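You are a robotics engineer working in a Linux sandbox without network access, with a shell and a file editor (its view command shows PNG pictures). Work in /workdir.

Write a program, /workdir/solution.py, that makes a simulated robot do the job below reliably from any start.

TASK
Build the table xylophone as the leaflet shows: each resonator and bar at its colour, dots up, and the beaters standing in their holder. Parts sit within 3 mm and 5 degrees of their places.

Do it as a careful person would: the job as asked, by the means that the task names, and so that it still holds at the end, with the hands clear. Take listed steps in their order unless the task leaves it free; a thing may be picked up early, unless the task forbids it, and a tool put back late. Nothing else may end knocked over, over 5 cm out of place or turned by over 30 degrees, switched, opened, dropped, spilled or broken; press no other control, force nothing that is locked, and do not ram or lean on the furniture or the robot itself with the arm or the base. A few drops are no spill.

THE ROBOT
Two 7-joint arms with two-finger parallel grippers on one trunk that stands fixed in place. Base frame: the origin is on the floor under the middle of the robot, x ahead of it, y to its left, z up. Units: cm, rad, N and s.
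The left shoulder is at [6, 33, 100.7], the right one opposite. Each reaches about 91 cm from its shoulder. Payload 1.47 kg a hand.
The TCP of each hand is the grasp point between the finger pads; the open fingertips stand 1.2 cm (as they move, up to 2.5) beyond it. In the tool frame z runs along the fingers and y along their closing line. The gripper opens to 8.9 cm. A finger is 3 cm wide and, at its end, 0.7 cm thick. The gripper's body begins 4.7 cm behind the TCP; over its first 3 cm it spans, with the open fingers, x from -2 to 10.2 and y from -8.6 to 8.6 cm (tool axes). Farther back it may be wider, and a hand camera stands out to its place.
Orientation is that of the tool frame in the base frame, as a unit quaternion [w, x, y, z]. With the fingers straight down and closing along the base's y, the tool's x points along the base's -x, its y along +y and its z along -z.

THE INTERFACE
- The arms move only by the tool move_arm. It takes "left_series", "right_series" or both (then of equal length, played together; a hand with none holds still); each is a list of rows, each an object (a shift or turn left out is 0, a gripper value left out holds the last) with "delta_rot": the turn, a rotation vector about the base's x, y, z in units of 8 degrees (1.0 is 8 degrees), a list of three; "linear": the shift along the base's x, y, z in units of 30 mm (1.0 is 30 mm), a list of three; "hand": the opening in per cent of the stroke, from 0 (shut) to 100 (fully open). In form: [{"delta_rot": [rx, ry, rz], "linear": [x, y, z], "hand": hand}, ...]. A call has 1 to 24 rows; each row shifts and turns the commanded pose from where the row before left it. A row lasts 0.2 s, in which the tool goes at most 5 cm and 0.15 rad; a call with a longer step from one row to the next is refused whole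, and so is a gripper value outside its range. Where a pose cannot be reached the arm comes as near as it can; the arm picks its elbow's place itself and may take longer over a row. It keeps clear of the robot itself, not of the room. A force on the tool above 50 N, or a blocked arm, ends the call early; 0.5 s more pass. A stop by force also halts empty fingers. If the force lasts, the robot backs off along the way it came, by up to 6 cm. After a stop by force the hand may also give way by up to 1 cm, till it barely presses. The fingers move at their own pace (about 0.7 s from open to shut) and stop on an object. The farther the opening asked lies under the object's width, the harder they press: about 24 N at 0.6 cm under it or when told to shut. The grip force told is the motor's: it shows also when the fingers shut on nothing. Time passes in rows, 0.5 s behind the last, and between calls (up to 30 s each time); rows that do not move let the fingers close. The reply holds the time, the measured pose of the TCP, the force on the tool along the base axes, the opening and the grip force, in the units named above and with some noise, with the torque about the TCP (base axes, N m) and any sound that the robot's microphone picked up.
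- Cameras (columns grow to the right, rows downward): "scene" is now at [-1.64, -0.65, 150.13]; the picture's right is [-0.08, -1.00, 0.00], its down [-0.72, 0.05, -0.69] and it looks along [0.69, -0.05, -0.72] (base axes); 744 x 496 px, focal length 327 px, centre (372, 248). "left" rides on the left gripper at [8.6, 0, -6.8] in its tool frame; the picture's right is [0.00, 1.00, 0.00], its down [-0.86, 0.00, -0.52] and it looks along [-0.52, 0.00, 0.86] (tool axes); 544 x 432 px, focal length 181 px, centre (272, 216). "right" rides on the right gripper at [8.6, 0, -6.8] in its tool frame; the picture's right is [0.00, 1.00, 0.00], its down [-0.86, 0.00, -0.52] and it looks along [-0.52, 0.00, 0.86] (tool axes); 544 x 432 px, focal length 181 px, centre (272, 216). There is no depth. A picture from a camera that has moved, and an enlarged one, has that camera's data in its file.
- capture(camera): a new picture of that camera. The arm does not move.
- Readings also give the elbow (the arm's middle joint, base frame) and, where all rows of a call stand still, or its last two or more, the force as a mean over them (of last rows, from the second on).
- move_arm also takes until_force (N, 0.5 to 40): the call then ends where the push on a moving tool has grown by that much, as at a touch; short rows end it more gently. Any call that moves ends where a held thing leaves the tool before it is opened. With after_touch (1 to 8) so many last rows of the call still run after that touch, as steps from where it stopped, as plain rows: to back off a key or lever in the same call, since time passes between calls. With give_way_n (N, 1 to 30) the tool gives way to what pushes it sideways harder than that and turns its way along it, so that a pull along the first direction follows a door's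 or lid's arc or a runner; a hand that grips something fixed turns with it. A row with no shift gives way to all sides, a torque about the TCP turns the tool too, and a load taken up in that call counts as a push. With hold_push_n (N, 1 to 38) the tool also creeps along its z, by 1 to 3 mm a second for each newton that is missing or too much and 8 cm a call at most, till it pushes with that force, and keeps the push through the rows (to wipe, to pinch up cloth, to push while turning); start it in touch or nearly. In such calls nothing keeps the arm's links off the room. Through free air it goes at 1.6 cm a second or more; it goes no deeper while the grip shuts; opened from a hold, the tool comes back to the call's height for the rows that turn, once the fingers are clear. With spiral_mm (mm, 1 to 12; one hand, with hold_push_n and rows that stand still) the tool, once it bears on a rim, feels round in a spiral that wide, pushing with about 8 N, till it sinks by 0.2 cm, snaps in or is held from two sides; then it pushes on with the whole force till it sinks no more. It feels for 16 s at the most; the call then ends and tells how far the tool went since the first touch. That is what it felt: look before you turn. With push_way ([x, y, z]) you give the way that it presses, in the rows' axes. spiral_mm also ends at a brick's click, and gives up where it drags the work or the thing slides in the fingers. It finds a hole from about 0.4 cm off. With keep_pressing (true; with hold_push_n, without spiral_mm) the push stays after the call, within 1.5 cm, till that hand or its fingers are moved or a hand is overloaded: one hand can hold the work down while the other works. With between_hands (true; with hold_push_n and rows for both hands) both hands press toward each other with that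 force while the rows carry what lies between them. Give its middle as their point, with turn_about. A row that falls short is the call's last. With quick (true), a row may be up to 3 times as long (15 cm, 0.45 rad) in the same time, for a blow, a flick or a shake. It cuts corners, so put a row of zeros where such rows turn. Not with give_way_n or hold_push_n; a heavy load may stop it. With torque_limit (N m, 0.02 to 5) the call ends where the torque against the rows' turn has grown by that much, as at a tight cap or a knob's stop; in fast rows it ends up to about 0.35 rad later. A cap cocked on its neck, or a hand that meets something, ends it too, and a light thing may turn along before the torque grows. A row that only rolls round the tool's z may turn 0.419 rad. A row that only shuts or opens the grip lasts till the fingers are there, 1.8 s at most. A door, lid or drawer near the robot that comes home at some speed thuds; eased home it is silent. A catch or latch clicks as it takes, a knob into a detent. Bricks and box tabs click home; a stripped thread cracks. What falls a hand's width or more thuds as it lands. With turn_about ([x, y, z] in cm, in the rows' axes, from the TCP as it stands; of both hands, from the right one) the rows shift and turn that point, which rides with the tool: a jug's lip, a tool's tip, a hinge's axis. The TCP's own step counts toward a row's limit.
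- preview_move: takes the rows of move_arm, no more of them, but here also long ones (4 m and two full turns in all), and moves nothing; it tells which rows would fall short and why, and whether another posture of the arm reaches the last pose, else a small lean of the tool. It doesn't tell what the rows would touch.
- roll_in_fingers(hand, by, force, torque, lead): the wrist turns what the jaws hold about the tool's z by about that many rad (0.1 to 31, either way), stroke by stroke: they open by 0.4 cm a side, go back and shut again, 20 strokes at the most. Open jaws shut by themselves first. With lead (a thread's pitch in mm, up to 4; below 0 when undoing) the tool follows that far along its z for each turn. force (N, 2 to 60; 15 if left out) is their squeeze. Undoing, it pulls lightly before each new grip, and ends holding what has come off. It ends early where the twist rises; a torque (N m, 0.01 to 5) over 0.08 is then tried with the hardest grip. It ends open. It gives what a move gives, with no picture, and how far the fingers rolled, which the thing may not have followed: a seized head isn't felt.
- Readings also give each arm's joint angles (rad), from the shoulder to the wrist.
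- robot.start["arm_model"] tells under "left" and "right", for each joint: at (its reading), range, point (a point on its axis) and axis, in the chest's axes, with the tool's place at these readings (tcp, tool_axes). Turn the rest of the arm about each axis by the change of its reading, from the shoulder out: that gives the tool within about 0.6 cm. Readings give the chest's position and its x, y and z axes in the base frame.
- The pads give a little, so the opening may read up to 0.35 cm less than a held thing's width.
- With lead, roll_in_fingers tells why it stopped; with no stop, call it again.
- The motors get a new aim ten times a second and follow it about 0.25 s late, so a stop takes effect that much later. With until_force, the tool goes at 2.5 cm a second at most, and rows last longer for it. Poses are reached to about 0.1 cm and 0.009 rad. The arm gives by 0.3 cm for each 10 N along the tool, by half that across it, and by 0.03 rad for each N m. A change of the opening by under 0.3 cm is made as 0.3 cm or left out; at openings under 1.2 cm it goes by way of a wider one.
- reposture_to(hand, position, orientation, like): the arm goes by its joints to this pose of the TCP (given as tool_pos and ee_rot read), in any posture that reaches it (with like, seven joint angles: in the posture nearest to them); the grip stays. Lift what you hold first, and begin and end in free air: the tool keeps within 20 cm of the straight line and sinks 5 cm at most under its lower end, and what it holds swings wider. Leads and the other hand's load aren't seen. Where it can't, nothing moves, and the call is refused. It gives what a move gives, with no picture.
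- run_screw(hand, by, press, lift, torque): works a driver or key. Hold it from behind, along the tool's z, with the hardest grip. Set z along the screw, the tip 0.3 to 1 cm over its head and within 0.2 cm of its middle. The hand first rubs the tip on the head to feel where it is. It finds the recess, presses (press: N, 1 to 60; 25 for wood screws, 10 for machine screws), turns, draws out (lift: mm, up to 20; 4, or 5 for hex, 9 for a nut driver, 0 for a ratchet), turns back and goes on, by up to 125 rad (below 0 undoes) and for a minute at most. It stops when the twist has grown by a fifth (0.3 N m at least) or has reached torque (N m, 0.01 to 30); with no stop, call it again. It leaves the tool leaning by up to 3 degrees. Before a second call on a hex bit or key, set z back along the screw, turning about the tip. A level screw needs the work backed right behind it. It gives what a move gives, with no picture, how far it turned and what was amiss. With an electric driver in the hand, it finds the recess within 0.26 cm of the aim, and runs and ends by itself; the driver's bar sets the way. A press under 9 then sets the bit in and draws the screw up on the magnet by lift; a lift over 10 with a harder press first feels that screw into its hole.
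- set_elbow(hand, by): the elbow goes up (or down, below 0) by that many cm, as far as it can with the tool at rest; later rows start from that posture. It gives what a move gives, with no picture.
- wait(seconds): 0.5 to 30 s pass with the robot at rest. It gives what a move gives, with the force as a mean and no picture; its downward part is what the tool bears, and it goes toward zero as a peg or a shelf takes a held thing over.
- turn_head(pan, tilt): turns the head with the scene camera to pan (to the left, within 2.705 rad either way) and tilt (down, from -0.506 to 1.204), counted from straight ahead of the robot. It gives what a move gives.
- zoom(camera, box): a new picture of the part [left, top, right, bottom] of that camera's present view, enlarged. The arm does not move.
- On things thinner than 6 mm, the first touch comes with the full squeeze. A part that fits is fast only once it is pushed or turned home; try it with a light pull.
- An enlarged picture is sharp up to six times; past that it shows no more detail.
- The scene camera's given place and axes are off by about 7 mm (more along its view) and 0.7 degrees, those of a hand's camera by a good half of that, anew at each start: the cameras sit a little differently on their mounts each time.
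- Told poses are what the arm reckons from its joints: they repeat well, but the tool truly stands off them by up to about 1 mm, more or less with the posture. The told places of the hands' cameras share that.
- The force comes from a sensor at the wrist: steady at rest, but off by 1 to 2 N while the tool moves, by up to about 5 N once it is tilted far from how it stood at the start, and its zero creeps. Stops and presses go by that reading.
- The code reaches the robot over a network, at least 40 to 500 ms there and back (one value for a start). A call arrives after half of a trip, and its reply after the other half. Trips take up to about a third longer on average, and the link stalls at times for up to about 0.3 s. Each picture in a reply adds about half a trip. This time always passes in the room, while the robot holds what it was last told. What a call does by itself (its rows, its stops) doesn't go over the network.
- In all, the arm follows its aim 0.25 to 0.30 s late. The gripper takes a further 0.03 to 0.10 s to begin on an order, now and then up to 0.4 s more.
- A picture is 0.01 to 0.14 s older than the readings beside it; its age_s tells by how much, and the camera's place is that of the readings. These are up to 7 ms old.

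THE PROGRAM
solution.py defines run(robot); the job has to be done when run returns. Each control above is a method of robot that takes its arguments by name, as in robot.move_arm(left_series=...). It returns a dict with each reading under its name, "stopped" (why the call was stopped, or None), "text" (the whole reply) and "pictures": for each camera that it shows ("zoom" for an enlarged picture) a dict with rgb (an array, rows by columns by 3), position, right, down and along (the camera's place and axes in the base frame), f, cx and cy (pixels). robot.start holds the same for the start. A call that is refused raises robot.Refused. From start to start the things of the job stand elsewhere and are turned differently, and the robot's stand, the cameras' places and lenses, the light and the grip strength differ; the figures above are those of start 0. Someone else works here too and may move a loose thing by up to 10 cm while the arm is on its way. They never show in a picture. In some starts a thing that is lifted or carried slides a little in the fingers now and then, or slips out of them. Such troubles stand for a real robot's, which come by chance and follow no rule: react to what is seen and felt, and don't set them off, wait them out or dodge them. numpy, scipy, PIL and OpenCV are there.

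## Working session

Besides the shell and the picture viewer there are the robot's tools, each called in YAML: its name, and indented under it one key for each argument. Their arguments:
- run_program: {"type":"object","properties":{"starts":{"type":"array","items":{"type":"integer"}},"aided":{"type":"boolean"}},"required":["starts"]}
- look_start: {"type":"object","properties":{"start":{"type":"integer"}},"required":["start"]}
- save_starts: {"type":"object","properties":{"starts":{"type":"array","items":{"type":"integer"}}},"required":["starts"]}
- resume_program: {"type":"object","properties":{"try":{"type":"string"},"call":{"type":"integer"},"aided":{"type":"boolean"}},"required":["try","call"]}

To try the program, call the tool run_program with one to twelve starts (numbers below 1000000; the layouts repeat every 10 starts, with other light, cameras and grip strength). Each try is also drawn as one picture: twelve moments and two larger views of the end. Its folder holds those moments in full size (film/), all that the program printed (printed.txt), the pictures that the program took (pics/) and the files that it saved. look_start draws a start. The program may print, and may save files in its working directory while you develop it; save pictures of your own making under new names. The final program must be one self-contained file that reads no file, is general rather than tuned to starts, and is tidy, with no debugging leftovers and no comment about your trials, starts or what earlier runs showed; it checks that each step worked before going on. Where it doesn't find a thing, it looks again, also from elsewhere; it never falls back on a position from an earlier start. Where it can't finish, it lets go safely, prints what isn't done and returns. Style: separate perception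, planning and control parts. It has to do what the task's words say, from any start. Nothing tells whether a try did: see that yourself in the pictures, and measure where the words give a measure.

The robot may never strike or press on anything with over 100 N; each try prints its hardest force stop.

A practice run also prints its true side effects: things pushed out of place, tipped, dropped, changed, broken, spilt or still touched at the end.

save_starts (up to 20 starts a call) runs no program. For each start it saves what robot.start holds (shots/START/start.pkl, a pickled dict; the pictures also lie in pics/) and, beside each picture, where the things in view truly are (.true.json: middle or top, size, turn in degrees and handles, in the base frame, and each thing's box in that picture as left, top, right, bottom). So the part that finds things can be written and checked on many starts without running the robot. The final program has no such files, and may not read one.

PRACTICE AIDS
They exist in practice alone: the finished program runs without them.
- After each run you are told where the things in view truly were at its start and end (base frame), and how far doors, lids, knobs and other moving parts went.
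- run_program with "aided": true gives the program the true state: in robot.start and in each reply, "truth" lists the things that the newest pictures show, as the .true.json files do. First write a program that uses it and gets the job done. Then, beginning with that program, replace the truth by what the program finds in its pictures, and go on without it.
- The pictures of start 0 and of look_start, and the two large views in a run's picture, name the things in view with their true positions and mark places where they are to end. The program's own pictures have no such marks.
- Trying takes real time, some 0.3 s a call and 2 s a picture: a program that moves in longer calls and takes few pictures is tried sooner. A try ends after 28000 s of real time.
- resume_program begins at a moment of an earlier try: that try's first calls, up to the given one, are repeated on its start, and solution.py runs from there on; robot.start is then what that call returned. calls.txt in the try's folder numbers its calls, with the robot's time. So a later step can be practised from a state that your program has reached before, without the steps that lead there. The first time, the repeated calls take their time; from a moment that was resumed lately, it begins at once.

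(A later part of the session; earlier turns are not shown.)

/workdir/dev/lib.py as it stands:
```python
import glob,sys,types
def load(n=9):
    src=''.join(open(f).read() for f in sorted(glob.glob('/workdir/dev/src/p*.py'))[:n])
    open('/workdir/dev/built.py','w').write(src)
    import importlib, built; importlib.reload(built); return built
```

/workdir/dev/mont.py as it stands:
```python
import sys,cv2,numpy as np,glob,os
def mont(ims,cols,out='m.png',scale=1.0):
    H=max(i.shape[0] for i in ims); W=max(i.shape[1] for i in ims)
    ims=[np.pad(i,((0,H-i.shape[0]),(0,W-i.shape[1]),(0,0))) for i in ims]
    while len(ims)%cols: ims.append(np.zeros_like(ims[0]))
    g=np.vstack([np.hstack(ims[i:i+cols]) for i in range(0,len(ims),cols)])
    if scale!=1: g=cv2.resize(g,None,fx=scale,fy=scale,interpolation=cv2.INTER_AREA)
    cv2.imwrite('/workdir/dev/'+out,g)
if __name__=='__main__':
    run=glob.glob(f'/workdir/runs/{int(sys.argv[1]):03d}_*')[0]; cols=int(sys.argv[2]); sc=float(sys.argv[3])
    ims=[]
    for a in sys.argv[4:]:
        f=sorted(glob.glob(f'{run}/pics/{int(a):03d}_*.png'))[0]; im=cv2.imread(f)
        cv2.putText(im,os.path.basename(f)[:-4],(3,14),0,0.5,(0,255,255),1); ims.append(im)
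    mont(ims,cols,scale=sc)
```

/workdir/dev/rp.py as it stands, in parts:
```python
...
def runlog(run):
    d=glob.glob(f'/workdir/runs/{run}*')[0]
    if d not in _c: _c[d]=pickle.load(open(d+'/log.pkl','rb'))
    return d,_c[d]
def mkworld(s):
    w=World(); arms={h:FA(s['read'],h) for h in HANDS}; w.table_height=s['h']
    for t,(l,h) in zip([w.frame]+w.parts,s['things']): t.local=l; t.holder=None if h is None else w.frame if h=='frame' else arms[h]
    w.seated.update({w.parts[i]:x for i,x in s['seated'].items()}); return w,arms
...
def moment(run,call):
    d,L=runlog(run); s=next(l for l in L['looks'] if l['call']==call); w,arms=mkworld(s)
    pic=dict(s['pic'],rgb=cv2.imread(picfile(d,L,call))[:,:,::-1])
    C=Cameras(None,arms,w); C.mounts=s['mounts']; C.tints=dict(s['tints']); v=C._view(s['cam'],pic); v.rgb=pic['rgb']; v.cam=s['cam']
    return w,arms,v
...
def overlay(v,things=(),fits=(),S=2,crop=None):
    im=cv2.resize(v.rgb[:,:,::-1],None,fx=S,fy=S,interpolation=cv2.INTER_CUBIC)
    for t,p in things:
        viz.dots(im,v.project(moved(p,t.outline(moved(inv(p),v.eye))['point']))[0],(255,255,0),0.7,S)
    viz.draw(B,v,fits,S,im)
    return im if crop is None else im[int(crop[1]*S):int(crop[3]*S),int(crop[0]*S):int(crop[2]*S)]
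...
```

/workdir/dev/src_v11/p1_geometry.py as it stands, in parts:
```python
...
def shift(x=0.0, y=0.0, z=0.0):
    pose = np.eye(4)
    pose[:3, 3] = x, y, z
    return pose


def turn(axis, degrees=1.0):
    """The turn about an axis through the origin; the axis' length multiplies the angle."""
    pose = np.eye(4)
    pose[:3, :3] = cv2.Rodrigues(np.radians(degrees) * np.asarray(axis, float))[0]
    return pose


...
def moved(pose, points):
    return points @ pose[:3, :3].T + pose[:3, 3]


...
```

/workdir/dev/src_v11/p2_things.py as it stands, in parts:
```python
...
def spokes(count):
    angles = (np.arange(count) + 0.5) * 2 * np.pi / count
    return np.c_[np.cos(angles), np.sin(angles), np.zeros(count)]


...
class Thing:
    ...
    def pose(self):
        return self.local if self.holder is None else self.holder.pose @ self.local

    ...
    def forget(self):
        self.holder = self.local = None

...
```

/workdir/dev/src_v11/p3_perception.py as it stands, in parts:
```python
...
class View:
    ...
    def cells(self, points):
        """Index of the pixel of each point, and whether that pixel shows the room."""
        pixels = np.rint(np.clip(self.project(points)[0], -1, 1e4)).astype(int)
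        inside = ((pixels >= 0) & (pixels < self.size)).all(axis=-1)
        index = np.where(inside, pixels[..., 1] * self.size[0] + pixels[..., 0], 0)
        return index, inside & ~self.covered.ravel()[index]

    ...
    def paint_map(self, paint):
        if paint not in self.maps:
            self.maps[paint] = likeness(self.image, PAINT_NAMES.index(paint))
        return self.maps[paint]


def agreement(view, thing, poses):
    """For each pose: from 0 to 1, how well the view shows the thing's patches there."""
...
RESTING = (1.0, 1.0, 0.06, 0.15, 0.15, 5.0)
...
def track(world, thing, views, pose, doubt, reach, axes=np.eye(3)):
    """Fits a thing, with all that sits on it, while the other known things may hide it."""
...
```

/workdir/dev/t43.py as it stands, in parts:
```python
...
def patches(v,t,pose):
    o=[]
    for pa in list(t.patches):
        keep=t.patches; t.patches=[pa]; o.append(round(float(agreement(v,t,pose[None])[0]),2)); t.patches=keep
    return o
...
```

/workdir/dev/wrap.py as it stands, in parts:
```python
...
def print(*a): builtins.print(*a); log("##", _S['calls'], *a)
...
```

run_program:
  starts: [90,91,92,93,94,95,96,97,98,99]

```text
start 90: the program ran to its end; ended at 1261 s after 637 calls; force stops 0; side effects: none; picture: runs/036_start90/film.png
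truly, at the start (base frame, cm): xylophone frame middle [81.9, 0.4, 79.4], turned -91.0 degrees; pin rail middle [53.0, -5.2, 76.0], turned -92.0 degrees; pin rail middle [60.4, 3.5, 76.0], turned -87.0 degrees; red resonator middle [58.8, -32.7, 78.1], turned 87.0 degrees; red dot bar middle [77.4, 26.3, 74.7], turned -92.0 degrees; orange resonator middle [55.8, 32.3, 77.6], turned 85.0 degrees; orange dot bar middle [73.3, -38.4, 74.7], turned -93.0 degrees; yellow resonator middle [56.7, -43.7, 77.2], turned 75.0 degrees; yellow dot bar middle [73.2, 39.3, 74.7], turned -90.0 degrees; green resonator middle [69.9, 52.3, 77.1], turned 105.0 degrees; green dot bar middle [73.6, -25.8, 74.7], turned -95.0 degrees; teal resonator middle [60.0, -24.1, 76.7], turned 120.0 degrees; teal dot bar middle [76.2, -46.1, 74.7], turned -104.0 degrees; blue resonator middle [60.6, 40.2, 76.4], turned 91.0 degrees; blue dot bar middle [72.4, 34.0, 74.7], turned -94.0 degrees; purple resonator middle [53.6, -32.7, 76.2], turned 93.0 degrees
truly, at the end (base frame, cm): xylophone frame middle [81.9, 0.4, 79.4], turned -91.0 degrees; pin rail middle [86.7, 2.1, 85.4], turned -94.0 degrees; pin rail middle [77.2, 2.3, 85.4], turned -88.0 degrees; red resonator middle [82.2, 17.0, 80.7], turned 123.0 degrees; red dot bar middle [82.3, 17.1, 86.2], turned -91.0 degrees; orange resonator middle [82.2, 12.8, 81.2], turned 84.0 degrees; orange dot bar middle [82.2, 12.7, 86.2], turned -91.0 degrees; yellow dot bar middle [82.0, 8.4, 86.2], turned -91.0 degrees; green resonator middle [82.1, 4.4, 81.7], turned 90.0 degrees; green dot bar middle [81.9, 4.5, 86.2], turned -91.0 degrees; teal resonator middle [81.9, 0.2, 82.1], turned 127.0 degrees; teal dot bar middle [81.9, 0.3, 86.2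], turned -91.0 degrees; blue resonator middle [81.8, -4.1, 82.4], turned 53.0 degrees; blue dot bar middle [81.8, -3.9, 86.2], turned -91.0 degrees; purple dot bar middle [81.6, -8.1, 86.2], turned -91.0 degrees; pink resonator middle [81.7, -12.5, 82.8], turned 99.0 degrees
Trying again: the left arm didn't get through: stopped in row 5 (left hand): the held thing left the tool; the commanded pose is now the measured one.
Trying again: the right arm didn't get through: stopped in row 3 (right hand): the held thing left the tool; the commanded pose is now the measured one.
Trying again: the right arm didn't get through: stopped in row 6 (right hand): the held thing left the tool; the commanded pose is now the measured one.
Trying again: the left arm didn't get through: stopped in row 4 (left hand): the held thing left the tool; the commanded pose is now the measured one.
The xylophone is built.

start 91: the program ran to its end; ended at 1875 s after 938 calls; force stops 0; side effects: none; picture: runs/036_start91/film.png
truly, at the start (base frame, cm): xylophone frame middle [82.3, 0.8, 79.4], turned -92.0 degrees; pin rail middle [54.9, 1.2, 76.0], turned -88.0 degrees; pin rail middle [59.8, -0.3, 76.0], turned -93.0 degrees; red resonator middle [59.1, -32.1, 78.1], turned 69.0 degrees; red dot bar middle [74.0, 26.7, 74.7], turned -91.0 degrees; orange resonator middle [55.2, 31.7, 77.6], turned 94.0 degrees; orange dot bar middle [74.2, -38.2, 74.7], turned -98.0 degrees; yellow resonator middle [53.8, -44.4, 77.2], turned 98.0 degrees; yellow dot bar middle [75.9, 38.4, 74.7], turned -96.0 degrees; green resonator middle [58.2, 46.2, 77.1], turned 126.0 degrees; green dot bar middle [79.3, -25.8, 74.7], turned -94.0 degrees; teal resonator middle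 [65.1, -26.8, 76.7], turned 73.0 degrees; teal dot bar middle [76.4, -49.0, 74.7], turned -63.0 degrees; blue resonator middle [62.1, 33.8, 76.4], turned 55.0 degrees; blue dot bar middle [76.1, 32.0, 74.7], turned -90.0 degrees; purple resonator middle [57.0, -38.5, 76.2], turned 109.0 degrees
truly, at the end (base frame, cm): xylophone frame middle [82.3, 0.8, 79.4], turned -92.0 degrees; pin rail middle [87.1, 2.5, 85.4], turned -95.0 degrees; pin rail middle [77.5, 2.9, 85.4], turned -89.0 degrees; red resonator middle [83.0, 17.3, 80.7], turned 86.0 degrees; red dot bar middle [82.9, 17.5, 86.2], turned -92.0 degrees; orange resonator middle [82.8, 13.1, 81.2], turned 97.0 degrees; orange dot bar middle [82.7, 13.2, 86.2], turned -92.0 degrees; yellow resonator middle [82.6, 9.1, 81.6], turned 146.0 degrees; yellow dot bar middle [82.5, 9.1, 86.2], turned -92.0 degrees; green resonator middle [82.4, 4.8, 81.7], turned 101.0 degrees; green dot bar middle [82.3, 4.9, 86.2], turned 88.0 degrees; teal resonator middle [82.2, 0.6, 82.1], turned 99.0 degrees; teal dot bar middle [82.1, 0.7, 86.2], turned -92.0 degrees; blue resonator middle [82.1, -3.7, 82.4], turned 39.0 degrees; blue dot bar middle [82.0, -3.5, 86.2], turned -92.0 degrees; purple resonator middle [81.9, -7.8, 82.6], turned 145.0 degrees
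Trying again: things aren't where they were.
Trying again: things aren't where they were.
Trying again: things aren't where they were.
Trying again: things aren't where they were.
Trying again: things aren't where they were.
Trying again: things aren't where they were.
Trying again: things aren't where they were.
Trying again: things aren't where they were.
Trying again: things aren't where they were.
Trying again: things aren't where they were.
Trying again: things aren't where they were.
Trying again: things aren't where they were.
Trying again: things aren't where they were.
Trying again: things aren't where they were.
Trying again: things aren't where they were.
Trying again: things aren't where they were.
Trying again: things aren't where they were.
The xylophone is built.

start 92: the program ran to its end; ended at 898 s after 533 calls; force stops 0; side effects: none; picture: runs/036_start92/film.png
truly, at the start (base frame, cm): xylophone frame middle [77.9, 1.2, 79.4], turned -93.0 degrees; pin rail middle [51.8, -0.8, 76.0], turned -90.0 degrees; pin rail middle [60.6, 1.9, 76.0], turned -92.0 degrees; red resonator middle [57.0, -31.4, 78.1], turned 95.0 degrees; red dot bar middle [73.2, 27.0, 74.7], turned -91.0 degrees; orange resonator middle [54.1, 32.4, 77.6], turned 88.0 degrees; orange dot bar middle [74.2, -39.1, 74.7], turned -92.0 degrees; yellow resonator middle [55.2, -46.1, 77.2], turned 82.0 degrees; yellow dot bar middle [76.0, 38.5, 74.7], turned -86.0 degrees; green resonator middle [54.3, 46.0, 77.1], turned 54.0 degrees; green dot bar middle [75.8, -26.2, 74.7], turned -89.0 degrees; teal resonator middle [57.4, -19.9, 76.7], turned 94.0 degrees; teal dot bar middle [78.0, -49.0, 74.7], turned -121.0 degrees; blue resonator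 middle [60.9, 37.5, 76.4], turned 93.0 degrees; blue dot bar middle [76.7, 32.6, 74.7], turned -87.0 degrees; purple resonator middle [59.0, -38.6, 76.2], turned 76.0 degrees
truly, at the end (base frame, cm): xylophone frame middle [77.9, 1.2, 79.4], turned -93.0 degrees; pin rail middle [73.3, 3.3, 85.4], turned -91.0 degrees; pin rail middle [82.7, 2.7, 85.4], turned -96.0 degrees; red resonator middle [78.9, 17.6, 80.7], turned 132.0 degrees; red dot bar middle [78.9, 17.8, 86.2], turned -93.0 degrees; orange resonator middle [78.6, 13.4, 81.2], turned 88.0 degrees; orange dot bar middle [78.6, 13.6, 86.2], turned -93.0 degrees; yellow resonator middle [78.4, 9.3, 81.6], turned 124.0 degrees; yellow dot bar middle [78.4, 9.4, 86.2], turned -94.0 degrees; green resonator middle [78.1, 5.0, 81.7], turned 17.0 degrees; green dot bar middle [78.0, 5.2, 86.2], turned -93.0 degrees; teal resonator middle [77.9, 0.9, 82.1], turned 100.0 degrees; teal dot bar middle [77.9, 1.0, 86.2], turned -93.0 degrees; blue resonator middle [77.6, -3.4, 82.4], turned 56.0 degrees; blue dot bar middle [77.6, -3.2, 86.2], turned -94.0 degrees; purple resonator middle [77.4, -7.5, 82.6], turned 110.0 degrees
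Trying again: the left arm didn't get through: stopped in row 3 (left hand): the held thing left the tool; the commanded pose is now the measured one.
The xylophone is built.

start 93: the program ran to its end; ended at 859 s after 508 calls; force stops 0; side effects: none; picture: runs/036_start93/film.png
truly, at the start (base frame, cm): xylophone frame middle [78.9, -0.9, 79.4], turned -85.0 degrees; pin rail middle [56.2, 0.0, 76.0], turned -89.0 degrees; pin rail middle [60.4, -0.1, 76.0], turned -88.0 degrees; red resonator middle [57.8, -32.7, 78.1], turned 76.0 degrees; red dot bar middle [73.1, 26.6, 74.7], turned -94.0 degrees; orange resonator middle [67.0, 33.3, 77.6], turned 94.0 degrees; orange dot bar middle [77.5, -38.9, 74.7], turned -91.0 degrees; yellow resonator middle [60.1, -48.3, 77.2], turned 114.0 degrees; yellow dot bar middle [72.7, 38.3, 74.7], turned -90.0 degrees; green resonator middle [53.2, 36.8, 77.1], turned 102.0 degrees; green dot bar middle [75.0, -26.4, 74.7], turned -86.0 degrees; teal resonator middle [61.2, -26.3, 76.7], turned 101.0 degrees; teal dot bar middle [75.9, -45.0, 74.7], turned -96.0 degrees; blue resonator middle [57.7, 42.7, 76.4], turned 73.0 degrees; blue dot bar middle [83.5, 33.0, 74.7], turned -89.0 degrees; purple resonator middle [61.8, -39.7, 76.2], turned 61.0 degrees
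truly, at the end (base frame, cm): xylophone frame middle [78.9, -0.9, 79.4], turned -85.0 degrees; pin rail middle [74.1, 0.6, 85.4], turned -82.0 degrees; pin rail middle [83.5, 1.4, 85.4], turned -88.0 degrees; red resonator middle [77.5, 15.6, 80.7], turned 98.0 degrees; red dot bar middle [77.5, 15.7, 86.2], turned -85.0 degrees; orange resonator middle [77.9, 11.4, 81.2], turned 72.0 degrees; orange dot bar middle [77.9, 11.5, 86.2], turned -85.0 degrees; yellow resonator middle [78.2, 7.2, 81.6], turned 170.0 degrees; yellow dot bar middle [78.2, 7.4, 86.2], turned -85.0 degrees; green resonator middle [78.6, 3.0, 81.7], turned 73.0 degrees; green dot bar middle [78.5, 3.2, 86.2], turned -85.0 degrees; teal resonator middle [78.9, -1.2, 82.1], turned 125.0 degrees; teal dot bar middle [78.9, -1.0, 86.2], turned -85.0 degrees; blue resonator middle [79.4, -5.3, 82.4], turned 27.0 degrees; blue dot bar middle [79.3, -5.2, 86.2], turned -85.0 degrees; purple resonator middle [79.7, -9.5, 82.6], turned 93.0 degrees
The xylophone is built.

start 94: the program ran to its end; ended at 1112 s after 584 calls; force stops 0; side effects: none; picture: runs/036_start94/film.png
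truly, at the start (base frame, cm): xylophone frame middle [83.5, 0.2, 79.4], turned -91.0 degrees; pin rail middle [54.2, -10.5, 76.0], turned -89.0 degrees; pin rail middle [60.0, 0.9, 76.0], turned -86.0 degrees; red resonator middle [57.8, -32.8, 78.1], turned 89.0 degrees; red dot bar middle [75.0, 25.9, 74.7], turned -92.0 degrees; orange resonator middle [52.7, 26.6, 77.6], turned 96.0 degrees; orange dot bar middle [73.2, -39.0, 74.7], turned -87.0 degrees; yellow resonator middle [53.4, -45.1, 77.2], turned 85.0 degrees; yellow dot bar middle [79.2, 39.1, 74.7], turned -90.0 degrees; green resonator middle [53.0, 41.0, 77.1], turned 95.0 degrees; green dot bar middle [73.2, -26.5, 74.7], turned -93.0 degrees; teal resonator middle [59.6, -22.0, 76.7], turned 102.0 degrees; teal dot bar middle [70.7, -47.4, 74.7], turned -75.0 degrees; blue resonator middle [60.4, 33.9, 76.4], turned 74.0 degrees; blue dot bar middle [73.1, 31.4, 74.7], turned -92.0 degrees; purple resonator middle [58.7, -42.3, 76.2], turned 83.0 degrees
truly, at the end (base frame, cm): xylophone frame middle [83.5, 0.2, 79.4], turned -91.0 degrees; pin rail middle [88.3, 1.9, 85.4], turned -94.0 degrees; pin rail middle [78.8, 2.1, 85.4], turned -88.0 degrees; red resonator middle [83.8, 16.8, 80.7], turned 118.0 degrees; red dot bar middle [83.8, 16.9, 86.2], turned -91.0 degrees; orange resonator middle [83.7, 12.4, 81.2], turned 97.0 degrees; orange dot bar middle [83.7, 12.7, 86.2], turned -91.0 degrees; yellow resonator middle [83.6, 8.4, 81.6], turned 129.0 degrees; yellow dot bar middle [83.6, 8.5, 86.2], turned -91.0 degrees; green resonator middle [83.5, 4.1, 81.7], turned 52.0 degrees; green dot bar middle [83.6, 4.3, 86.2], turned -91.0 degrees; teal resonator middle [83.4, -0.1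, 82.1], turned 103.0 degrees; teal dot bar middle [83.4, 0.1, 86.2], turned -91.0 degrees; blue resonator middle [83.4, -4.2, 82.4], turned 47.0 degrees; blue dot bar middle [83.3, -4.1, 86.2], turned -91.0 degrees; purple dot bar middle [83.2, -8.3, 86.2], turned -91.0 degrees
Trying again: the left arm didn't get through: stopped in row 6 (left hand): the held thing left the tool; the commanded pose is now the measured one.
The xylophone is built.

start 95: the program ran to its end; ended at 1007 s after 523 calls; force stops 0; side effects: none; picture: runs/036_start95/film.png
truly, at the start (base frame, cm): xylophone frame middle [77.4, -0.8, 79.4], turned -90.0 degrees; pin rail middle [55.1, -0.6, 76.0], turned -87.0 degrees; pin rail middle [61.6, 0.5, 76.0], turned -90.0 degrees; red resonator middle [53.2, -28.5, 78.1], turned 100.0 degrees; red dot bar middle [78.0, 26.2, 74.7], turned -94.0 degrees; orange resonator middle [62.2, 31.5, 77.6], turned 84.0 degrees; orange dot bar middle [77.4, -37.2, 74.7], turned -91.0 degrees; yellow resonator middle [58.5, -48.9, 77.2], turned 89.0 degrees; yellow dot bar middle [82.0, 38.3, 74.7], turned -97.0 degrees; green resonator middle [57.1, 49.1, 77.1], turned 63.0 degrees; green dot bar middle [74.4, -25.9, 74.7], turned -88.0 degrees; teal resonator middle [63.0, -32.6, 76.7], turned 114.0 degrees; teal dot bar middle [73.4, -47.0, 74.7], turned -102.0 degrees; blue resonator middle [53.0, 29.5, 76.4], turned 85.0 degrees; blue dot bar middle [77.4, 32.0, 74.7], turned -90.0 degrees; purple resonator middle [56.0, -38.2, 76.2], turned 90.0 degrees
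truly, at the end (base frame, cm): xylophone frame middle [77.4, -0.8, 79.4], turned -90.0 degrees; pin rail middle [82.1, 1.1, 85.4], turned -93.0 degrees; pin rail middle [72.6, 1.0, 85.4], turned -87.0 degrees; red resonator middle [77.2, 15.8, 80.7], turned 127.0 degrees; red dot bar middle [77.3, 15.9, 86.2], turned -90.0 degrees; orange resonator middle [77.3, 11.4, 81.2], turned 56.0 degrees; orange dot bar middle [77.3, 11.6, 86.2], turned -90.0 degrees; yellow resonator middle [77.4, 7.4, 81.6], turned 137.0 degrees; yellow dot bar middle [77.3, 7.5, 86.2], turned -90.0 degrees; green resonator middle [77.4, 3.1, 81.7], turned 35.0 degrees; green dot bar middle [77.3, 3.3, 86.2], turned -90.0 degrees; teal resonator middle [77.4, -1.0, 82.1], turned 147.0 degrees; teal dot bar middle [77.4, -0.9, 86.2], turned -90.0 degrees; blue resonator middle [77.3, -5.2, 82.4], turned 67.0 degrees; blue dot bar middle [77.4, -5.1, 86.2], turned -90.0 degrees; purple dot bar middle [77.4, -9.3, 86.2], turned -90.0 degrees
The xylophone is built.

start 96: the program ran to its end; ended at 834 s after 511 calls; force stops 0; side effects: none; picture: runs/036_start96/film.png
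truly, at the start (base frame, cm): xylophone frame middle [78.8, -0.6, 79.4], turned -88.0 degrees; pin rail middle [56.4, 2.7, 76.0], turned -89.0 degrees; pin rail middle [61.3, -0.1, 76.0], turned -91.0 degrees; red resonator middle [56.9, -31.1, 78.1], turned 91.0 degrees; red dot bar middle [75.8, 27.1, 74.7], turned -88.0 degrees; orange resonator middle [60.2, 31.4, 77.6], turned 93.0 degrees; orange dot bar middle [76.6, -38.6, 74.7], turned -90.0 degrees; yellow resonator middle [71.1, -53.0, 77.2], turned 75.0 degrees; yellow dot bar middle [75.8, 38.1, 74.7], turned -82.0 degrees; green resonator middle [58.8, 44.5, 77.1], turned 100.0 degrees; green dot bar middle [78.0, -26.4, 74.7], turned -93.0 degrees; teal resonator middle [56.2, -20.4, 76.7], turned 108.0 degrees; teal dot bar middle [77.8, -44.7, 74.7], turned -84.0 degrees; blue resonator middle [61.3, 39.1, 76.4], turned 85.0 degrees; blue dot bar middle [75.0, 32.1, 74.7], turned -90.0 degrees; purple resonator middle [65.1, -45.1, 76.2], turned 78.0 degrees
truly, at the end (base frame, cm): xylophone frame middle [78.8, -0.6, 79.4], turned -88.0 degrees; pin rail middle [83.5, 1.5, 85.4], turned -91.0 degrees; pin rail middle [74.0, 1.2, 85.4], turned -85.0 degrees; red resonator middle [78.2, 16.0, 80.7], turned 111.0 degrees; red dot bar middle [78.3, 16.1, 86.2], turned -88.0 degrees; orange resonator middle [78.5, 11.8, 81.2], turned 67.0 degrees; orange dot bar middle [78.4, 11.9, 86.2], turned -88.0 degrees; yellow resonator middle [78.5, 7.6, 81.6], turned 126.0 degrees; yellow dot bar middle [78.5, 7.7, 86.2], turned -88.0 degrees; green resonator middle [78.7, 3.4, 81.7], turned 69.0 degrees; green dot bar middle [78.6, 3.5, 86.2], turned -88.0 degrees; teal resonator middle [78.8, -0.8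, 82.1], turned 126.0 degrees; teal dot bar middle [78.8, -0.7, 86.2], turned -88.0 degrees; blue resonator middle [78.8, -5.0, 82.4], turned 51.0 degrees; blue dot bar middle [78.9, -4.9, 86.2], turned -88.0 degrees; purple resonator middle [79.1, -9.2, 82.6], turned 104.0 degrees
The xylophone is built.

start 97: the program ran to its end; ended at 896 s after 506 calls; force stops 0; side effects: none; picture: runs/036_start97/film.png
truly, at the start (base frame, cm): xylophone frame middle [78.7, 1.0, 79.4], turned -90.0 degrees; pin rail middle [52.2, -3.0, 76.0], turned -89.0 degrees; pin rail middle [58.3, -0.3, 76.0], turned -94.0 degrees; red resonator middle [58.2, -32.8, 78.1], turned 84.0 degrees; red dot bar middle [74.6, 26.3, 74.7], turned -92.0 degrees; orange resonator middle [55.6, 33.0, 77.6], turned 81.0 degrees; orange dot bar middle [77.3, -38.5, 74.7], turned -96.0 degrees; yellow resonator middle [54.7, -44.7, 77.2], turned 96.0 degrees; yellow dot bar middle [71.6, 38.4, 74.7], turned -99.0 degrees; green resonator middle [57.0, 45.4, 77.1], turned 65.0 degrees; green dot bar middle [73.2, -25.8, 74.7], turned -87.0 degrees; teal resonator middle [60.6, -25.0, 76.7], turned 83.0 degrees; teal dot bar middle [74.3, -49.0, 74.7], turned -82.0 degrees; blue resonator middle [58.1, 39.0, 76.4], turned 115.0 degrees; blue dot bar middle [75.0, 32.1, 74.7], turned -90.0 degrees; purple resonator middle [64.1, -39.4, 76.2], turned 87.0 degrees
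truly, at the end (base frame, cm): xylophone frame middle [78.7, 1.0, 79.4], turned -90.0 degrees; pin rail middle [83.4, 2.8, 85.4], turned -93.0 degrees; pin rail middle [74.0, 2.8, 85.4], turned -87.0 degrees; red resonator middle [78.8, 17.6, 80.7], turned 110.0 degrees; red dot bar middle [78.7, 17.6, 86.2], turned -90.0 degrees; orange resonator middle [78.8, 13.3, 81.2], turned 56.0 degrees; orange dot bar middle [78.8, 13.4, 86.2], turned -90.0 degrees; yellow resonator middle [78.7, 9.2, 81.6], turned 138.0 degrees; yellow dot bar middle [78.7, 9.2, 86.2], turned -90.0 degrees; green resonator middle [78.7, 4.8, 81.7], turned 20.0 degrees; green dot bar middle [78.7, 5.0, 86.2], turned -90.0 degrees; teal dot bar middle [78.7, 0.7, 86.2], turned -89.0 degrees; blue dot bar middle [78.6, -3.4, 86.2], turned -89.0 degrees; purple dot bar middle [78.7, -7.6, 86.2], turned -90.0 degrees; pink resonator middle [78.6, -11.9, 82.8], turned 121.0 degrees; pink dot bar middle [78.6, -11.8, 86.2], turned -90.0 degrees
The xylophone is built.

start 98: the program ran to its end; ended at 923 s after 509 calls; force stops 0; side effects: none; picture: runs/036_start98/film.png
truly, at the start (base frame, cm): xylophone frame middle [78.0, -1.1, 79.4], turned -89.0 degrees; pin rail middle [54.9, 1.4, 76.0], turned -92.0 degrees; pin rail middle [60.0, -0.5, 76.0], turned -91.0 degrees; red resonator middle [56.2, -31.4, 78.1], turned 79.0 degrees; red dot bar middle [73.1, 27.0, 74.7], turned -92.0 degrees; orange resonator middle [61.4, 33.0, 77.6], turned 81.0 degrees; orange dot bar middle [72.9, -37.9, 74.7], turned -96.0 degrees; yellow resonator middle [66.5, -44.3, 77.2], turned 70.0 degrees; yellow dot bar middle [75.1, 38.3, 74.7], turned -89.0 degrees;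 green resonator middle [55.0, 45.6, 77.1], turned 92.0 degrees; green dot bar middle [70.7, -26.6, 74.7], turned -88.0 degrees; teal resonator middle [53.4, -23.9, 76.7], turned 82.0 degrees; teal dot bar middle [82.1, -48.4, 74.7], turned -92.0 degrees; blue resonator middle [53.4, 34.7, 76.4], turned 102.0 degrees; blue dot bar middle [75.0, 32.1, 74.7], turned -90.0 degrees; purple resonator middle [57.5, -43.2, 76.2], turned 113.0 degrees
truly, at the end (base frame, cm): xylophone frame middle [78.0, -1.1, 79.4], turned -89.0 degrees; pin rail middle [73.1, 0.7, 85.4], turned -86.0 degrees; pin rail middle [82.7, 0.9, 85.4], turned -92.0 degrees; red resonator middle [77.6, 15.5, 80.7], turned 106.0 degrees; red dot bar middle [77.6, 15.6, 86.2], turned -89.0 degrees; orange resonator middle [77.6, 11.2, 81.2], turned 55.0 degrees; orange dot bar middle [77.7, 11.3, 86.2], turned -88.0 degrees; yellow resonator middle [77.7, 7.1, 81.6], turned 121.0 degrees; yellow dot bar middle [77.8, 7.2, 86.2], turned -89.0 degrees; green resonator middle [77.9, 2.8, 81.7], turned 48.0 degrees; green dot bar middle [77.8, 3.0, 86.2], turned -88.0 degrees; teal resonator middle [78.0, -1.3, 82.1], turned 100.0 degrees; teal dot bar middle [77.9, -1.2, 86.2], turned -89.0 degrees; blue resonator middle [78.1, -5.6, 82.4], turned 96.0 degrees; blue dot bar middle [78.0, -5.4, 86.2], turned -89.0 degrees; purple resonator middle [78.2, -9.7, 82.6], turned 158.0 degrees
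The xylophone is built.

start 99: the program ran to its end; ended at 882 s after 531 calls; force stops 0; side effects: none; picture: runs/036_start99/film.png
truly, at the start (base frame, cm): xylophone frame middle [82.7, 0.5, 79.4], turned -80.0 degrees; pin rail middle [53.9, 0.5, 76.0], turned -83.0 degrees; pin rail middle [60.4, -3.9, 76.0], turned -91.0 degrees; red resonator middle [56.9, -31.4, 78.1], turned 105.0 degrees; red dot bar middle [75.0, 25.9, 74.7], turned -90.0 degrees; orange resonator middle [56.5, 33.0, 77.6], turned 82.0 degrees; orange dot bar middle [74.2, -38.6, 74.7], turned -85.0 degrees; yellow resonator middle [54.2, -44.7, 77.2], turned 79.0 degrees; yellow dot bar middle [76.0, 38.3, 74.7], turned -93.0 degrees; green resonator middle [63.0, 31.0, 77.1], turned 91.0 degrees; green dot bar middle [73.7, -26.1, 74.7], turned -84.0 degrees; teal resonator middle [54.5, -22.7, 76.7], turned 70.0 degrees; teal dot bar middle [73.6, -48.2, 74.7], turned -82.0 degrees; blue resonator middle [53.3, 39.3, 76.4], turned 93.0 degrees; blue dot bar middle [75.9, 32.0, 74.7], turned -86.0 degrees; purple resonator middle [53.5, -37.8, 76.2], turned 115.0 degrees
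truly, at the end (base frame, cm): xylophone frame middle [82.7, 0.5, 79.4], turned -80.0 degrees; pin rail middle [87.1, 3.1, 85.4], turned -83.0 degrees; pin rail middle [77.7, 1.5, 85.4], turned -77.0 degrees; red resonator middle [79.9, 16.8, 80.7], turned 128.0 degrees; red dot bar middle [79.8, 16.9, 86.2], turned -80.0 degrees; orange dot bar middle [80.6, 12.8, 86.2], turned -80.0 degrees; yellow dot bar middle [81.2, 8.7, 86.2], turned -80.0 degrees; green resonator middle [82.1, 4.3, 81.7], turned 66.0 degrees; green dot bar middle [82.0, 4.5, 86.2], turned -80.0 degrees; teal resonator middle [82.8, 0.3, 82.1], turned 76.0 degrees; teal dot bar middle [82.7, 0.4, 86.2], turned -80.0 degrees; blue resonator middle [83.6, -3.9, 82.4], turned 70.0 degrees; blue dot bar middle [83.3, -3.8, 86.2], turned -80.0 degrees; purple resonator middle [84.1, -8.0, 82.6], turned 149.0 degrees; purple dot bar middle [84.1, -7.9, 86.2], turned -80.0 degrees; pink resonator middle [84.9, -12.2, 82.8], turned 65.0 degrees
The xylophone is built.
```

```bash
cd /workdir/runs; grep -nE "^(##|--|==)|follow_loose" 036_start91/out.txt | cut -c1-175 | awk 'NR>1' | sed -n '/Trying/,$p' | head -50; grep -nE "^==" 036_start91/out.txt | cut -c1-60 | tr '\n' ';' | cut -c1-2500
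```

```text
470:## 338 Trying again: things aren't where they were.
485:-- 352 exam orange bar [ 78.21 -25.64  74.01] z[ 0. -0. -1.] -> [ 78.24 -25.69  74.05] z[-0. -0. -1.]  3s
486:== 352 cpu63 orange bar right c1.5/0.4 STAGE pick [ 74.05 -25.39  77.16] az-4.2 p56.0 r0.0 o4.5 place [ 57.5  -14.42  87.91] az90.0 p34.0 r0.0
491:       follow_loose orange bar [ 0.19 -0.05 -0.02  0.    0.   -0.17] s0.77 n105
494:       follow_loose orange bar [ 0.02 -0.02 -0.04  0.    0.01  0.03] s0.76 n111
495:## 358 Trying again: things aren't where they were.
510:-- 372 exam orange bar [ 77.83 -25.61  74.01] z[ 0. -0. -1.] -> [ 78.26 -25.67  74.03] z[-0. -0. -1.]  3s
511:== 372 cpu76 orange bar right c1.6/0.5 STAGE pick [ 75.14 -25.44  76.9 ] az-4.2 p66.0 r0.0 o4.5 place [ 57.5  -14.17  86.84] az90.0 p24.0 r0.0
516:       follow_loose orange bar [ 0.11 -0.05 -0.03 -0.    0.01 -0.07] s0.78 n111
517:## 376 Trying again: things aren't where they were.
532:-- 390 exam orange bar [ 77.95 -25.62  74.01] z[ 0. -0. -1.] -> [ 78.23 -25.68  74.08] z[ 0. -0. -1.]  4s
533:== 390 cpu87 orange bar right c1.6/0.2 STAGE pick [ 76.77 -25.57  77.06] az-4.2 p62.0 r0.0 o4.5 place [ 57.5  -14.28  85.18] az90.0 p28.0 r0.0
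538:       follow_loose orange bar [ 0.13 -0.06 -0.02  0.    0.01 -0.18] s0.79 n91
539:## 394 Trying again: things aren't where they were.
554:-- 408 exam orange bar [ 77.82 -25.61  74.02] z[ 0. -0. -1.] -> [ 78.25 -25.65  74.04] z[-0. -0. -1.]  3s
555:== 408 cpu96 orange bar right c1.8/0.8 STAGE pick [ 73.63 -25.31  76.91] az-4.2 p66.0 r0.0 o4.5 place [ 57.5  -14.17  88.34] az90.0 p24.0 r0.0
560:       follow_loose orange bar [ 0.09 -0.06 -0.03  0.    0.01 -0.1 ] s0.79 n117
563:       follow_loose orange bar [ 0.37 -0.05 -0.04  0.    0.05 -0.02] s0.78 n115
564:## 414 Trying again: things aren't where they were.
579:-- 428 exam orange bar [ 78.2  -25.63  74.02] z[ 0. -0. -1.] -> [ 78.23 -25.66  74.06] z[ 0. -0. -1.]  3s
580:== 428 cpu105 orange bar right c1.9/0.7 STAGE pick [ 74.42 -25.39  77.32] az-4.1 p48.0 r0.0 o4.5 place [ 57.5  -14.56  87.53] az90.0 p42.0 r0.0
585:       follow_loose orange bar [ 0.09 -0.05 -0.03 -0.   -0.   -0.13] s0.76 n105
588:       follow_loose orange bar [ 0.09 -0.   -0.05  0.    0.01  0.03] s0.79 n117
603:       follow_loose orange bar [-0.05 -0.42 -0.04 -0.03  0.04 -0.64] s0.79 n124
604:== 446 cpu110 orange bar left c1.0/0.0  pick [ 57.47 -10.01  84.77] az-90.7 p34.0 r-0.0 o4.5 place [81.36 13.14 88.71] az-2.2 p55.7 r-0.2
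610:       follow_loose orange bar [ 0.06 -0.2  -0.03  0.06 -0.03  5.09] s0.63 n128
611:## 451 Trying again: things aren't where they were.
626:-- 465 exam orange bar [ 62.3  -14.78  75.61] z[-0.24 -0.97  0.  ] -> [ 74.11 -37.69  74.3 ] z[ 0.05  0.08 -1.  ] LEAN 122s
627:== 465 cpu238 orange bar right c1.5/0.0 STAGE pick [ 72.76 -37.83  77.36] az-2.3 p58.5 r-5.1 o4.5 place [ 57.5  -14.42  84.91] az90.0 p34.0 r0.0
632:       follow_loose orange bar [ 0.04 -0.39 -0.07  0.01  0.02 -2.04] s0.89 n118
633:## 469 Trying again: things aren't where they were.
648:-- 483 exam orange bar [ 63.67 -13.67  75.61] z[ 0.23  0.97 -0.  ] -> [ 79.   -31.91  73.92] z[-0.01 -0.01 -1.  ]  127s
649:== 483 cpu369 orange bar right c1.2/0.0 STAGE pick [ 77.84 -31.79  77.04] az-4.2 p55.5 r0.8 o4.5 place [ 57.5  -14.42  84.91] az90.0 p34.0 r0.0
654:       follow_loose orange bar [-0.02 -0.03 -0.01  0.    0.    0.65] s0.67 n65
655:## 487 Trying again: things aren't where they were.
670:-- 501 exam orange bar [ 62.3  -14.78  75.61] z[-0.23 -0.97  0.  ] -> [ 57.79 -11.51  83.61] z[0.34 0.94 0.  ]  3s
671:== 501 cpu377 orange bar left c1.2/0.0 STAGE pick [58.38 -9.9  84.81] az-110.2 p33.9 r-0.1 o4.5 place [ 61.65 -17.15  77.23] az-45.0 p56.0 r0.0
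677:       follow_loose orange bar [ 0.03 -0.2  -0.   -0.01  0.01  4.86] s0.49 n69
678:## 506 Trying again: things aren't where they were.
693:-- 520 exam orange bar [ 62.33 -14.79  75.61] z[-0.23 -0.97  0.  ] -> [ 79.02 -31.94  73.88] z[-0.01 -0.02 -1.  ]  119s
694:== 520 cpu500 orange bar right c1.3/0.1 STAGE pick [ 76.36 -31.7   77.02] az-4.5 p55.6 r1.3 o4.5 place [ 57.5  -14.42  86.41] az90.0 p34.0 r0.0
699:       follow_loose orange bar [-0.   -0.03 -0.    0.    0.    0.66] s0.80 n81
700:## 524 Trying again: things aren't where they were.
715:-- 538 exam orange bar [ 64.89 -13.97  75.62] z[ 0.24  0.97 -0.  ] -> [ 58.06 -11.5   83.62] z[0.48 0.88 0.  ]  3s
716:== 538 cpu509 orange bar left c1.4/0.1 STAGE pick [58.88 -9.99 86.32] az-118.5 p33.9 r-0.0 o4.5 place [ 60.59 -16.09  77.23] az-45.0 p56.0 r0.0
722:       follow_loose orange bar [-0.07 -0.26 -0.01  0.02 -0.    3.55] s0.55 n85
723:## 543 Trying again: things aren't where they were.
738:-- 557 exam orange bar [ 62.33 -14.79  75.61] z[-0.23 -0.97  0.  ] -> [ 57.8  -11.49  83.6 ] z[0.34 0.94 0.  ]  3s
739:== 557 cpu517 orange bar left c1.4/0.3 STAGE pick [ 58.33 -10.01  86.57] az-110.0 p27.9 r-0.1 o4.5 place [ 60.4  -15.9   77.09] az-45.0 p62.0 r0.0
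745:       follow_loose orange bar [-0.   -0.3  -0.   -0.02 -0.01 -2.92] s0.49 n67
39:== 34 cpu34 red resonator left c0.3/0.0  pick [ 58.33 -31;72:== 56 cpu35 orange resonator left c0.5/0.0  pick [54.3  3;103:== 77 cpu36 yellow resonator right c0.8/0.2  pick [ 52.5;137:== 101 cpu37 green resonator left c0.6/0.0  pick [57.39 ;170:== 124 cpu38 teal resonator right c0.3/0.0  pick [ 64.25;198:== 144 cpu40 blue resonator left c0.5/0.0  pick [61.19 3;229:== 165 cpu41 purple resonator right c0.4/0.0  pick [ 56.;261:== 187 cpu42 pink resonator right c0.3/0.0  pick [58.82 ;287:== 205 cpu43 pin rail 1 left c0.6/0.0  pick [54.07  1.14;319:== 227 cpu45 pin rail 2 left c0.4/0.0  pick [59.06 -0.27;355:== 253 cpu47 beater 1 left c3.0/1.1 STAGE pick [67.92 13;380:== 273 cpu49 beater 2 right c2.6/1.1 STAGE pick [ 69.15 ;405:== 293 cpu50 red bar left c0.4/0.0  pick [72.69 26.76 77;437:== 315 cpu51 yellow bar left c0.3/0.0  pick [74.65 38.7 ;463:== 333 cpu53 orange bar right c1.3/0.1 STAGE pick [ 75.5;486:== 352 cpu63 orange bar right c1.5/0.4 STAGE pick [ 74.0;511:== 372 cpu76 orange bar right c1.6/0.5 STAGE pick [ 75.1;533:== 390 cpu87 orange bar right c1.6/0.2 STAGE pick [ 76.7;555:== 408 cpu96 orange bar right c1.8/0.8 STAGE pick [ 73.6;580:== 428 cpu105 orange bar right c1.9/0.7 STAGE pick [ 74.;604:== 446 cpu110 orange bar left c1.0/0.0  pick [ 57.47 -10;627:== 465 cpu238 orange bar right c1.5/0.0 STAGE pick [ 72.;649:== 483 cpu369 orange bar right c1.2/0.0 STAGE pick [ 77.;671:== 501 cpu377 orange bar left c1.2/0.0 STAGE pick [58.38;694:== 520 cpu500 orange bar right c1.3/0.1 STAGE pick [ 76.;716:== 538 cpu509 orange bar left c1.4/0.1 STAGE pick [58.88;739:== 557 cpu517 orange bar left c1.4/0.3 STAGE pick [ 58.3;762:== 576 cpu668 orange bar right c1.6/0.4 STAGE pick [ 74.;784:== 594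 cpu678 orange bar left c1.4/0.4 STAGE pick [58.08;807:== 613 cpu733 green bar right c0.9/0.0 STAGE pick [ 73.6;838:== 639 cpu862 orange bar right c1.0/0.0 STAGE pick [ 72.;860:== 656 cpu864 green bar right c1.1/0.0 STAGE pick [ 77.0;883:== 674 cpu867 orange bar left c0.6/0.0  pick [ 61.61 -17;920:== 700 cpu869 green bar left c1.4/0.0  pick [57.29 20.31;960:== 734 cpu883 green bar right c1.8/0.0 STAGE pick [58.73;985:== 753 cpu886 green bar left c1.1/0.0  pick [57.73 -9.75;1017:== 775 cpu887 teal bar right c1.0/0.0  pick [ 75.26 -49;1050:== 798 cpu889 blue bar left c0.6/0.0  pick [74.86 32.07;1077:== 817 cpu891 purple bar left c1.0/0.1  pick [70.86 50.;1105:== 837 cpu892 pink bar left c2.3/0.5  pick [58.35 20.37;1127:== 855 cpu898 pink bar right c1.2/0.0  pick [58.02 15.5
```

```bash
cd /workdir/runs; sed -n 1,38p 036_start91/out.txt | grep -E "^(--|##)|look" | tr '\n' ';' | cut -c1-900; echo; sed -n 463,470p 036_start91/out.txt | cut -c1-170; cd ../dev; cat > t64.py <<'EOF'
from rp import *
d,L=runlog('036_start91')
for c in (34,333,352):
    w,a=mkworld(L['states'][c]); print(c,[(t.name,t.pose[:3,3],round(t.pose[2,2])) for t in w.bars if t.local is not None and t not in w.seated])
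ims=[]
cs=[l['call'] for l in L['looks'] if l['call']<34 or 333<l['call']<353]; print([(l['call'],l['cam']) for l in L['looks'] if l['call'] in cs])
for c in map(int,sys.argv[1:]):
    w,a,v=moment('036_start91',c); ims.append(cv2.resize(overlay(v,[(t,t.pose) for t in w.bars if t.local is not None],S=1),(620,460)))
if ims: mont(ims,2)
EOF
python3 t64.py
```

```text
   4 look scene;   5 look scene;   8 look left;  10 look left;  15 look right;  17 look right;  21 look scene;  22 look scene;  24 look scene;  25 look scene;  26 look scene;  27 look scene;  30 look right;  31 look right;  33 look right;  34 look right;-- 34 exam orange bar [ 77.84 -25.61  74.01] z[ 0. -0. -1.] -> [ 78.25 -25.67  74.03] z[ 0. -0. -1.]  4s;

== 333 cpu53 orange bar right c1.3/0.1 STAGE pick [ 75.56 -25.47  77.15] az-4.2 p56.0 r0.0 o4.5 place [ 57.5  -14.42  86.41] az90.0 p34.0 r0.0
 334 t597 move l n12 [ 60.     9.11 105.91] az-2.2 p55.9 r-0.4 w4.51 F[-0.9, 0.0, -0.9]   
 335 t600 repo l n0 [ 37.99  55.99 108.02] az0.1 p45.0 r-0.1 w4.51 F[-0.9, -0.1, -0.8]   
 336 t603 repo r n0 [ 60.01 -25.43 105.96] az-4.3 p56.2 r0.1 w3.17 F[-0.5, -0.6, 0.0]   
 337 t606 move r n11 [ 75.53 -25.49  86.19] az-4.3 p55.7 r0.1 w4.49 F[-0.2, -0.6, -0.3]   
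 338 look right
       follow_loose orange bar [ 0.16 -0.09 -0.02  0.   -0.   -0.14] s0.76 n106
## 338 Trying again: things aren't where they were.
34 [('red bar', array([73.91, 26.75, 75.4 ]), 1), ('orange bar', array([ 78.25, -25.67,  74.03]), -1), ('yellow bar', array([75.83, 38.61, 75.4 ]), 1), ('green bar', array([ 76.57, -38.41,  74.  ]), -1), ('teal bar', array([ 76.28, -48.91,  75.37]), 1), ('blue bar', array([76.08, 32.13, 75.39]), 1), ('purple bar', array([73.36, 49.39, 75.4 ]), 1), ('pink bar', array([ 76.67, -31.76,  75.39]), 1)]
333 [('orange bar', array([ 78.25, -25.67,  74.03]), -1), ('green bar', array([ 76.06, -38.41,  73.98]), -1), ('teal bar', array([ 76.28, -48.91,  75.37]), 1), ('blue bar', array([76.06, 32.07, 75.33]), 1), ('purple bar', array([73.35, 49.36, 75.38]), 1), ('pink bar', array([ 76.7 , -31.84,  75.36]), 1)]
352 [('orange bar', array([ 78.24, -25.69,  74.05]), -1), ('green bar', array([ 74.81, -38.2 ,  73.96]), -1), ('teal bar', array([ 76.28, -48.91,  75.37]), 1), ('blue bar', array([76.06, 32.07, 75.33]), 1), ('purple bar', array([73.35, 49.36, 75.38]), 1), ('pink bar', array([ 76.7 , -31.84,  75.36]), 1)]
[(4, 'scene'), (5, 'scene'), (8, 'left'), (10, 'left'), (15, 'right'), (17, 'right'), (21, 'scene'), (22, 'scene'), (24, 'scene'), (25, 'scene'), (26, 'scene'), (27, 'scene'), (30, 'right'), (31, 'right'), (33, 'right'), (338, 'right'), (342, 'scene'), (343, 'scene'), (344, 'scene'), (345, 'scene'), (348, 'right'), (349, 'right'), (351, 'right'), (352, 'right')]
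```

```bash
cd /workdir/dev; cat > t65.py <<'EOF'
from rp import *
ims=[]
for c in (27,31,34):
    w,a,v=moment('036_start91',c); b=w.bars[1]; print(c,v.cam,w.table_height)
    up=shift(74.2,-38.2,75.4)@turn(Z,-8); gr=shift(79.3,-25.8,75.4)@turn(Z,-4)
    for n,p,t in (('orange',up,w.bars[1]),('green',gr,w.bars[3])):
        for x in w.parts: 
            if isinstance(x,Bar): x.forget()
        f=track(w,t,[v],p,RESTING,.7); print(' ',n,'up',f"s{f.support:.2f} c{f.cover:.2f} n{f.count} a{agreement(v,t,f.pose[None])[0]:.2f}")
        i,s=v.cells(moved(f.pose,0.92*spokes(12))); 
        if s.all(): print('    dot hsv',np.median(cv2.cvtColor(v.image.reshape(-1,3)[i][None],cv2.COLOR_RGB2HSV)[0],axis=0),'raw',np.median(v.rgb.reshape(-1,3)[i],axis=0),'rosewood',v.paint_map('rosewood').ravel()[i].mean())
        i,s=v.cells(moved(f.pose,t.patches[1].points))
        if s.all(): print('    wood hsv',np.median(cv2.cvtColor(v.image.reshape(-1,3)[i][None],cv2.COLOR_RGB2HSV)[0],axis=0),'rosewood',v.paint_map('rosewood').ravel()[i].mean())
        for t2 in (w.bars[1],w.bars[3]):
            f2=track(w,t2,[v],f.pose@shift(z=-1.4)@turn(X,180),RESTING,.7); print('    over as',t2.name,f"s{f2.support:.2f} c{f2.cover:.2f} n{f2.count} a{agreement(v,t2,f2.pose[None])[0]:.2f}")
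    ims.append(cv2.resize(v.rgb[:,:,::-1],(560,400)))
print(runlog('036_start91')[1]['end']['tints'])
mont(ims,3)
EOF
python3 t65.py
```

```text
27 scene 74.01153414311133
  orange up s1.00 c0.90 n205 a0.39
    dot hsv [29.38  0.67  1.42] raw [237. 151.  65.] rosewood 0.0
    wood hsv [22.32  0.46  0.71] rosewood 0.9166667
    over as orange bar s1.00 c0.88 n166 a0.12
    over as green bar s0.82 c0.72 n126 a0.34
  green up s1.00 c0.99 n213 a1.03
    dot hsv [113.7    0.46   1.03] raw [ 96.  166.5  76. ] rosewood 0.0
    wood hsv [22.18  0.49  0.69] rosewood 1.0
    over as orange bar s0.86 c0.70 n132 a0.16
    over as green bar s1.00 c0.98 n173 a0.18
31 right 74.01153414311133
  orange up s0.80 c0.75 n170 a0.48
    dot hsv [29.15  0.62  1.41] raw [238. 162.  80.] rosewood 0.0
    wood hsv [19.6   0.39  0.78] rosewood 0.8414488
    over as orange bar s0.99 c0.91 n172 a0.28
    over as green bar s0.89 c0.74 n131 a0.75
  green up s1.00 c1.00 n215 a1.03
    dot hsv [115.96   0.46   1.01] raw [ 95.5 170.5  82. ] rosewood 0.0
    wood hsv [20.23  0.46  0.71] rosewood 1.0
    over as orange bar s0.88 c0.71 n133 a0.38
    over as green bar s1.00 c1.00 n176 a0.18
34 right 74.01153414311133
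  orange up s0.89 c0.89 n193 a0.72
    dot hsv [29.58  0.66  1.7 ] raw [233. 155.  70.] rosewood 0.0
    wood hsv [20.1   0.47  0.88] rosewood 1.0
    over as orange bar s0.99 c0.99 n176 a0.18
    over as green bar s0.87 c0.77 n130 a0.67
  green up s1.00 c0.99 n213 a1.01
    dot hsv [116.55   0.49   1.21] raw [ 88. 167.  75.] rosewood 0.0
    wood hsv [21.55  0.53  0.81] rosewood 1.0
    over as orange bar s0.89 c0.72 n135 a0.46
    over as green bar s0.98 c0.98 n172 a0.31
{'scene': array([104.17, 101.18,  88.35], dtype=float32), 'left': array([153.68, 150.34, 133.87], dtype=float32), 'right': array([106.09, 106.01,  94.65], dtype=float32)}
```

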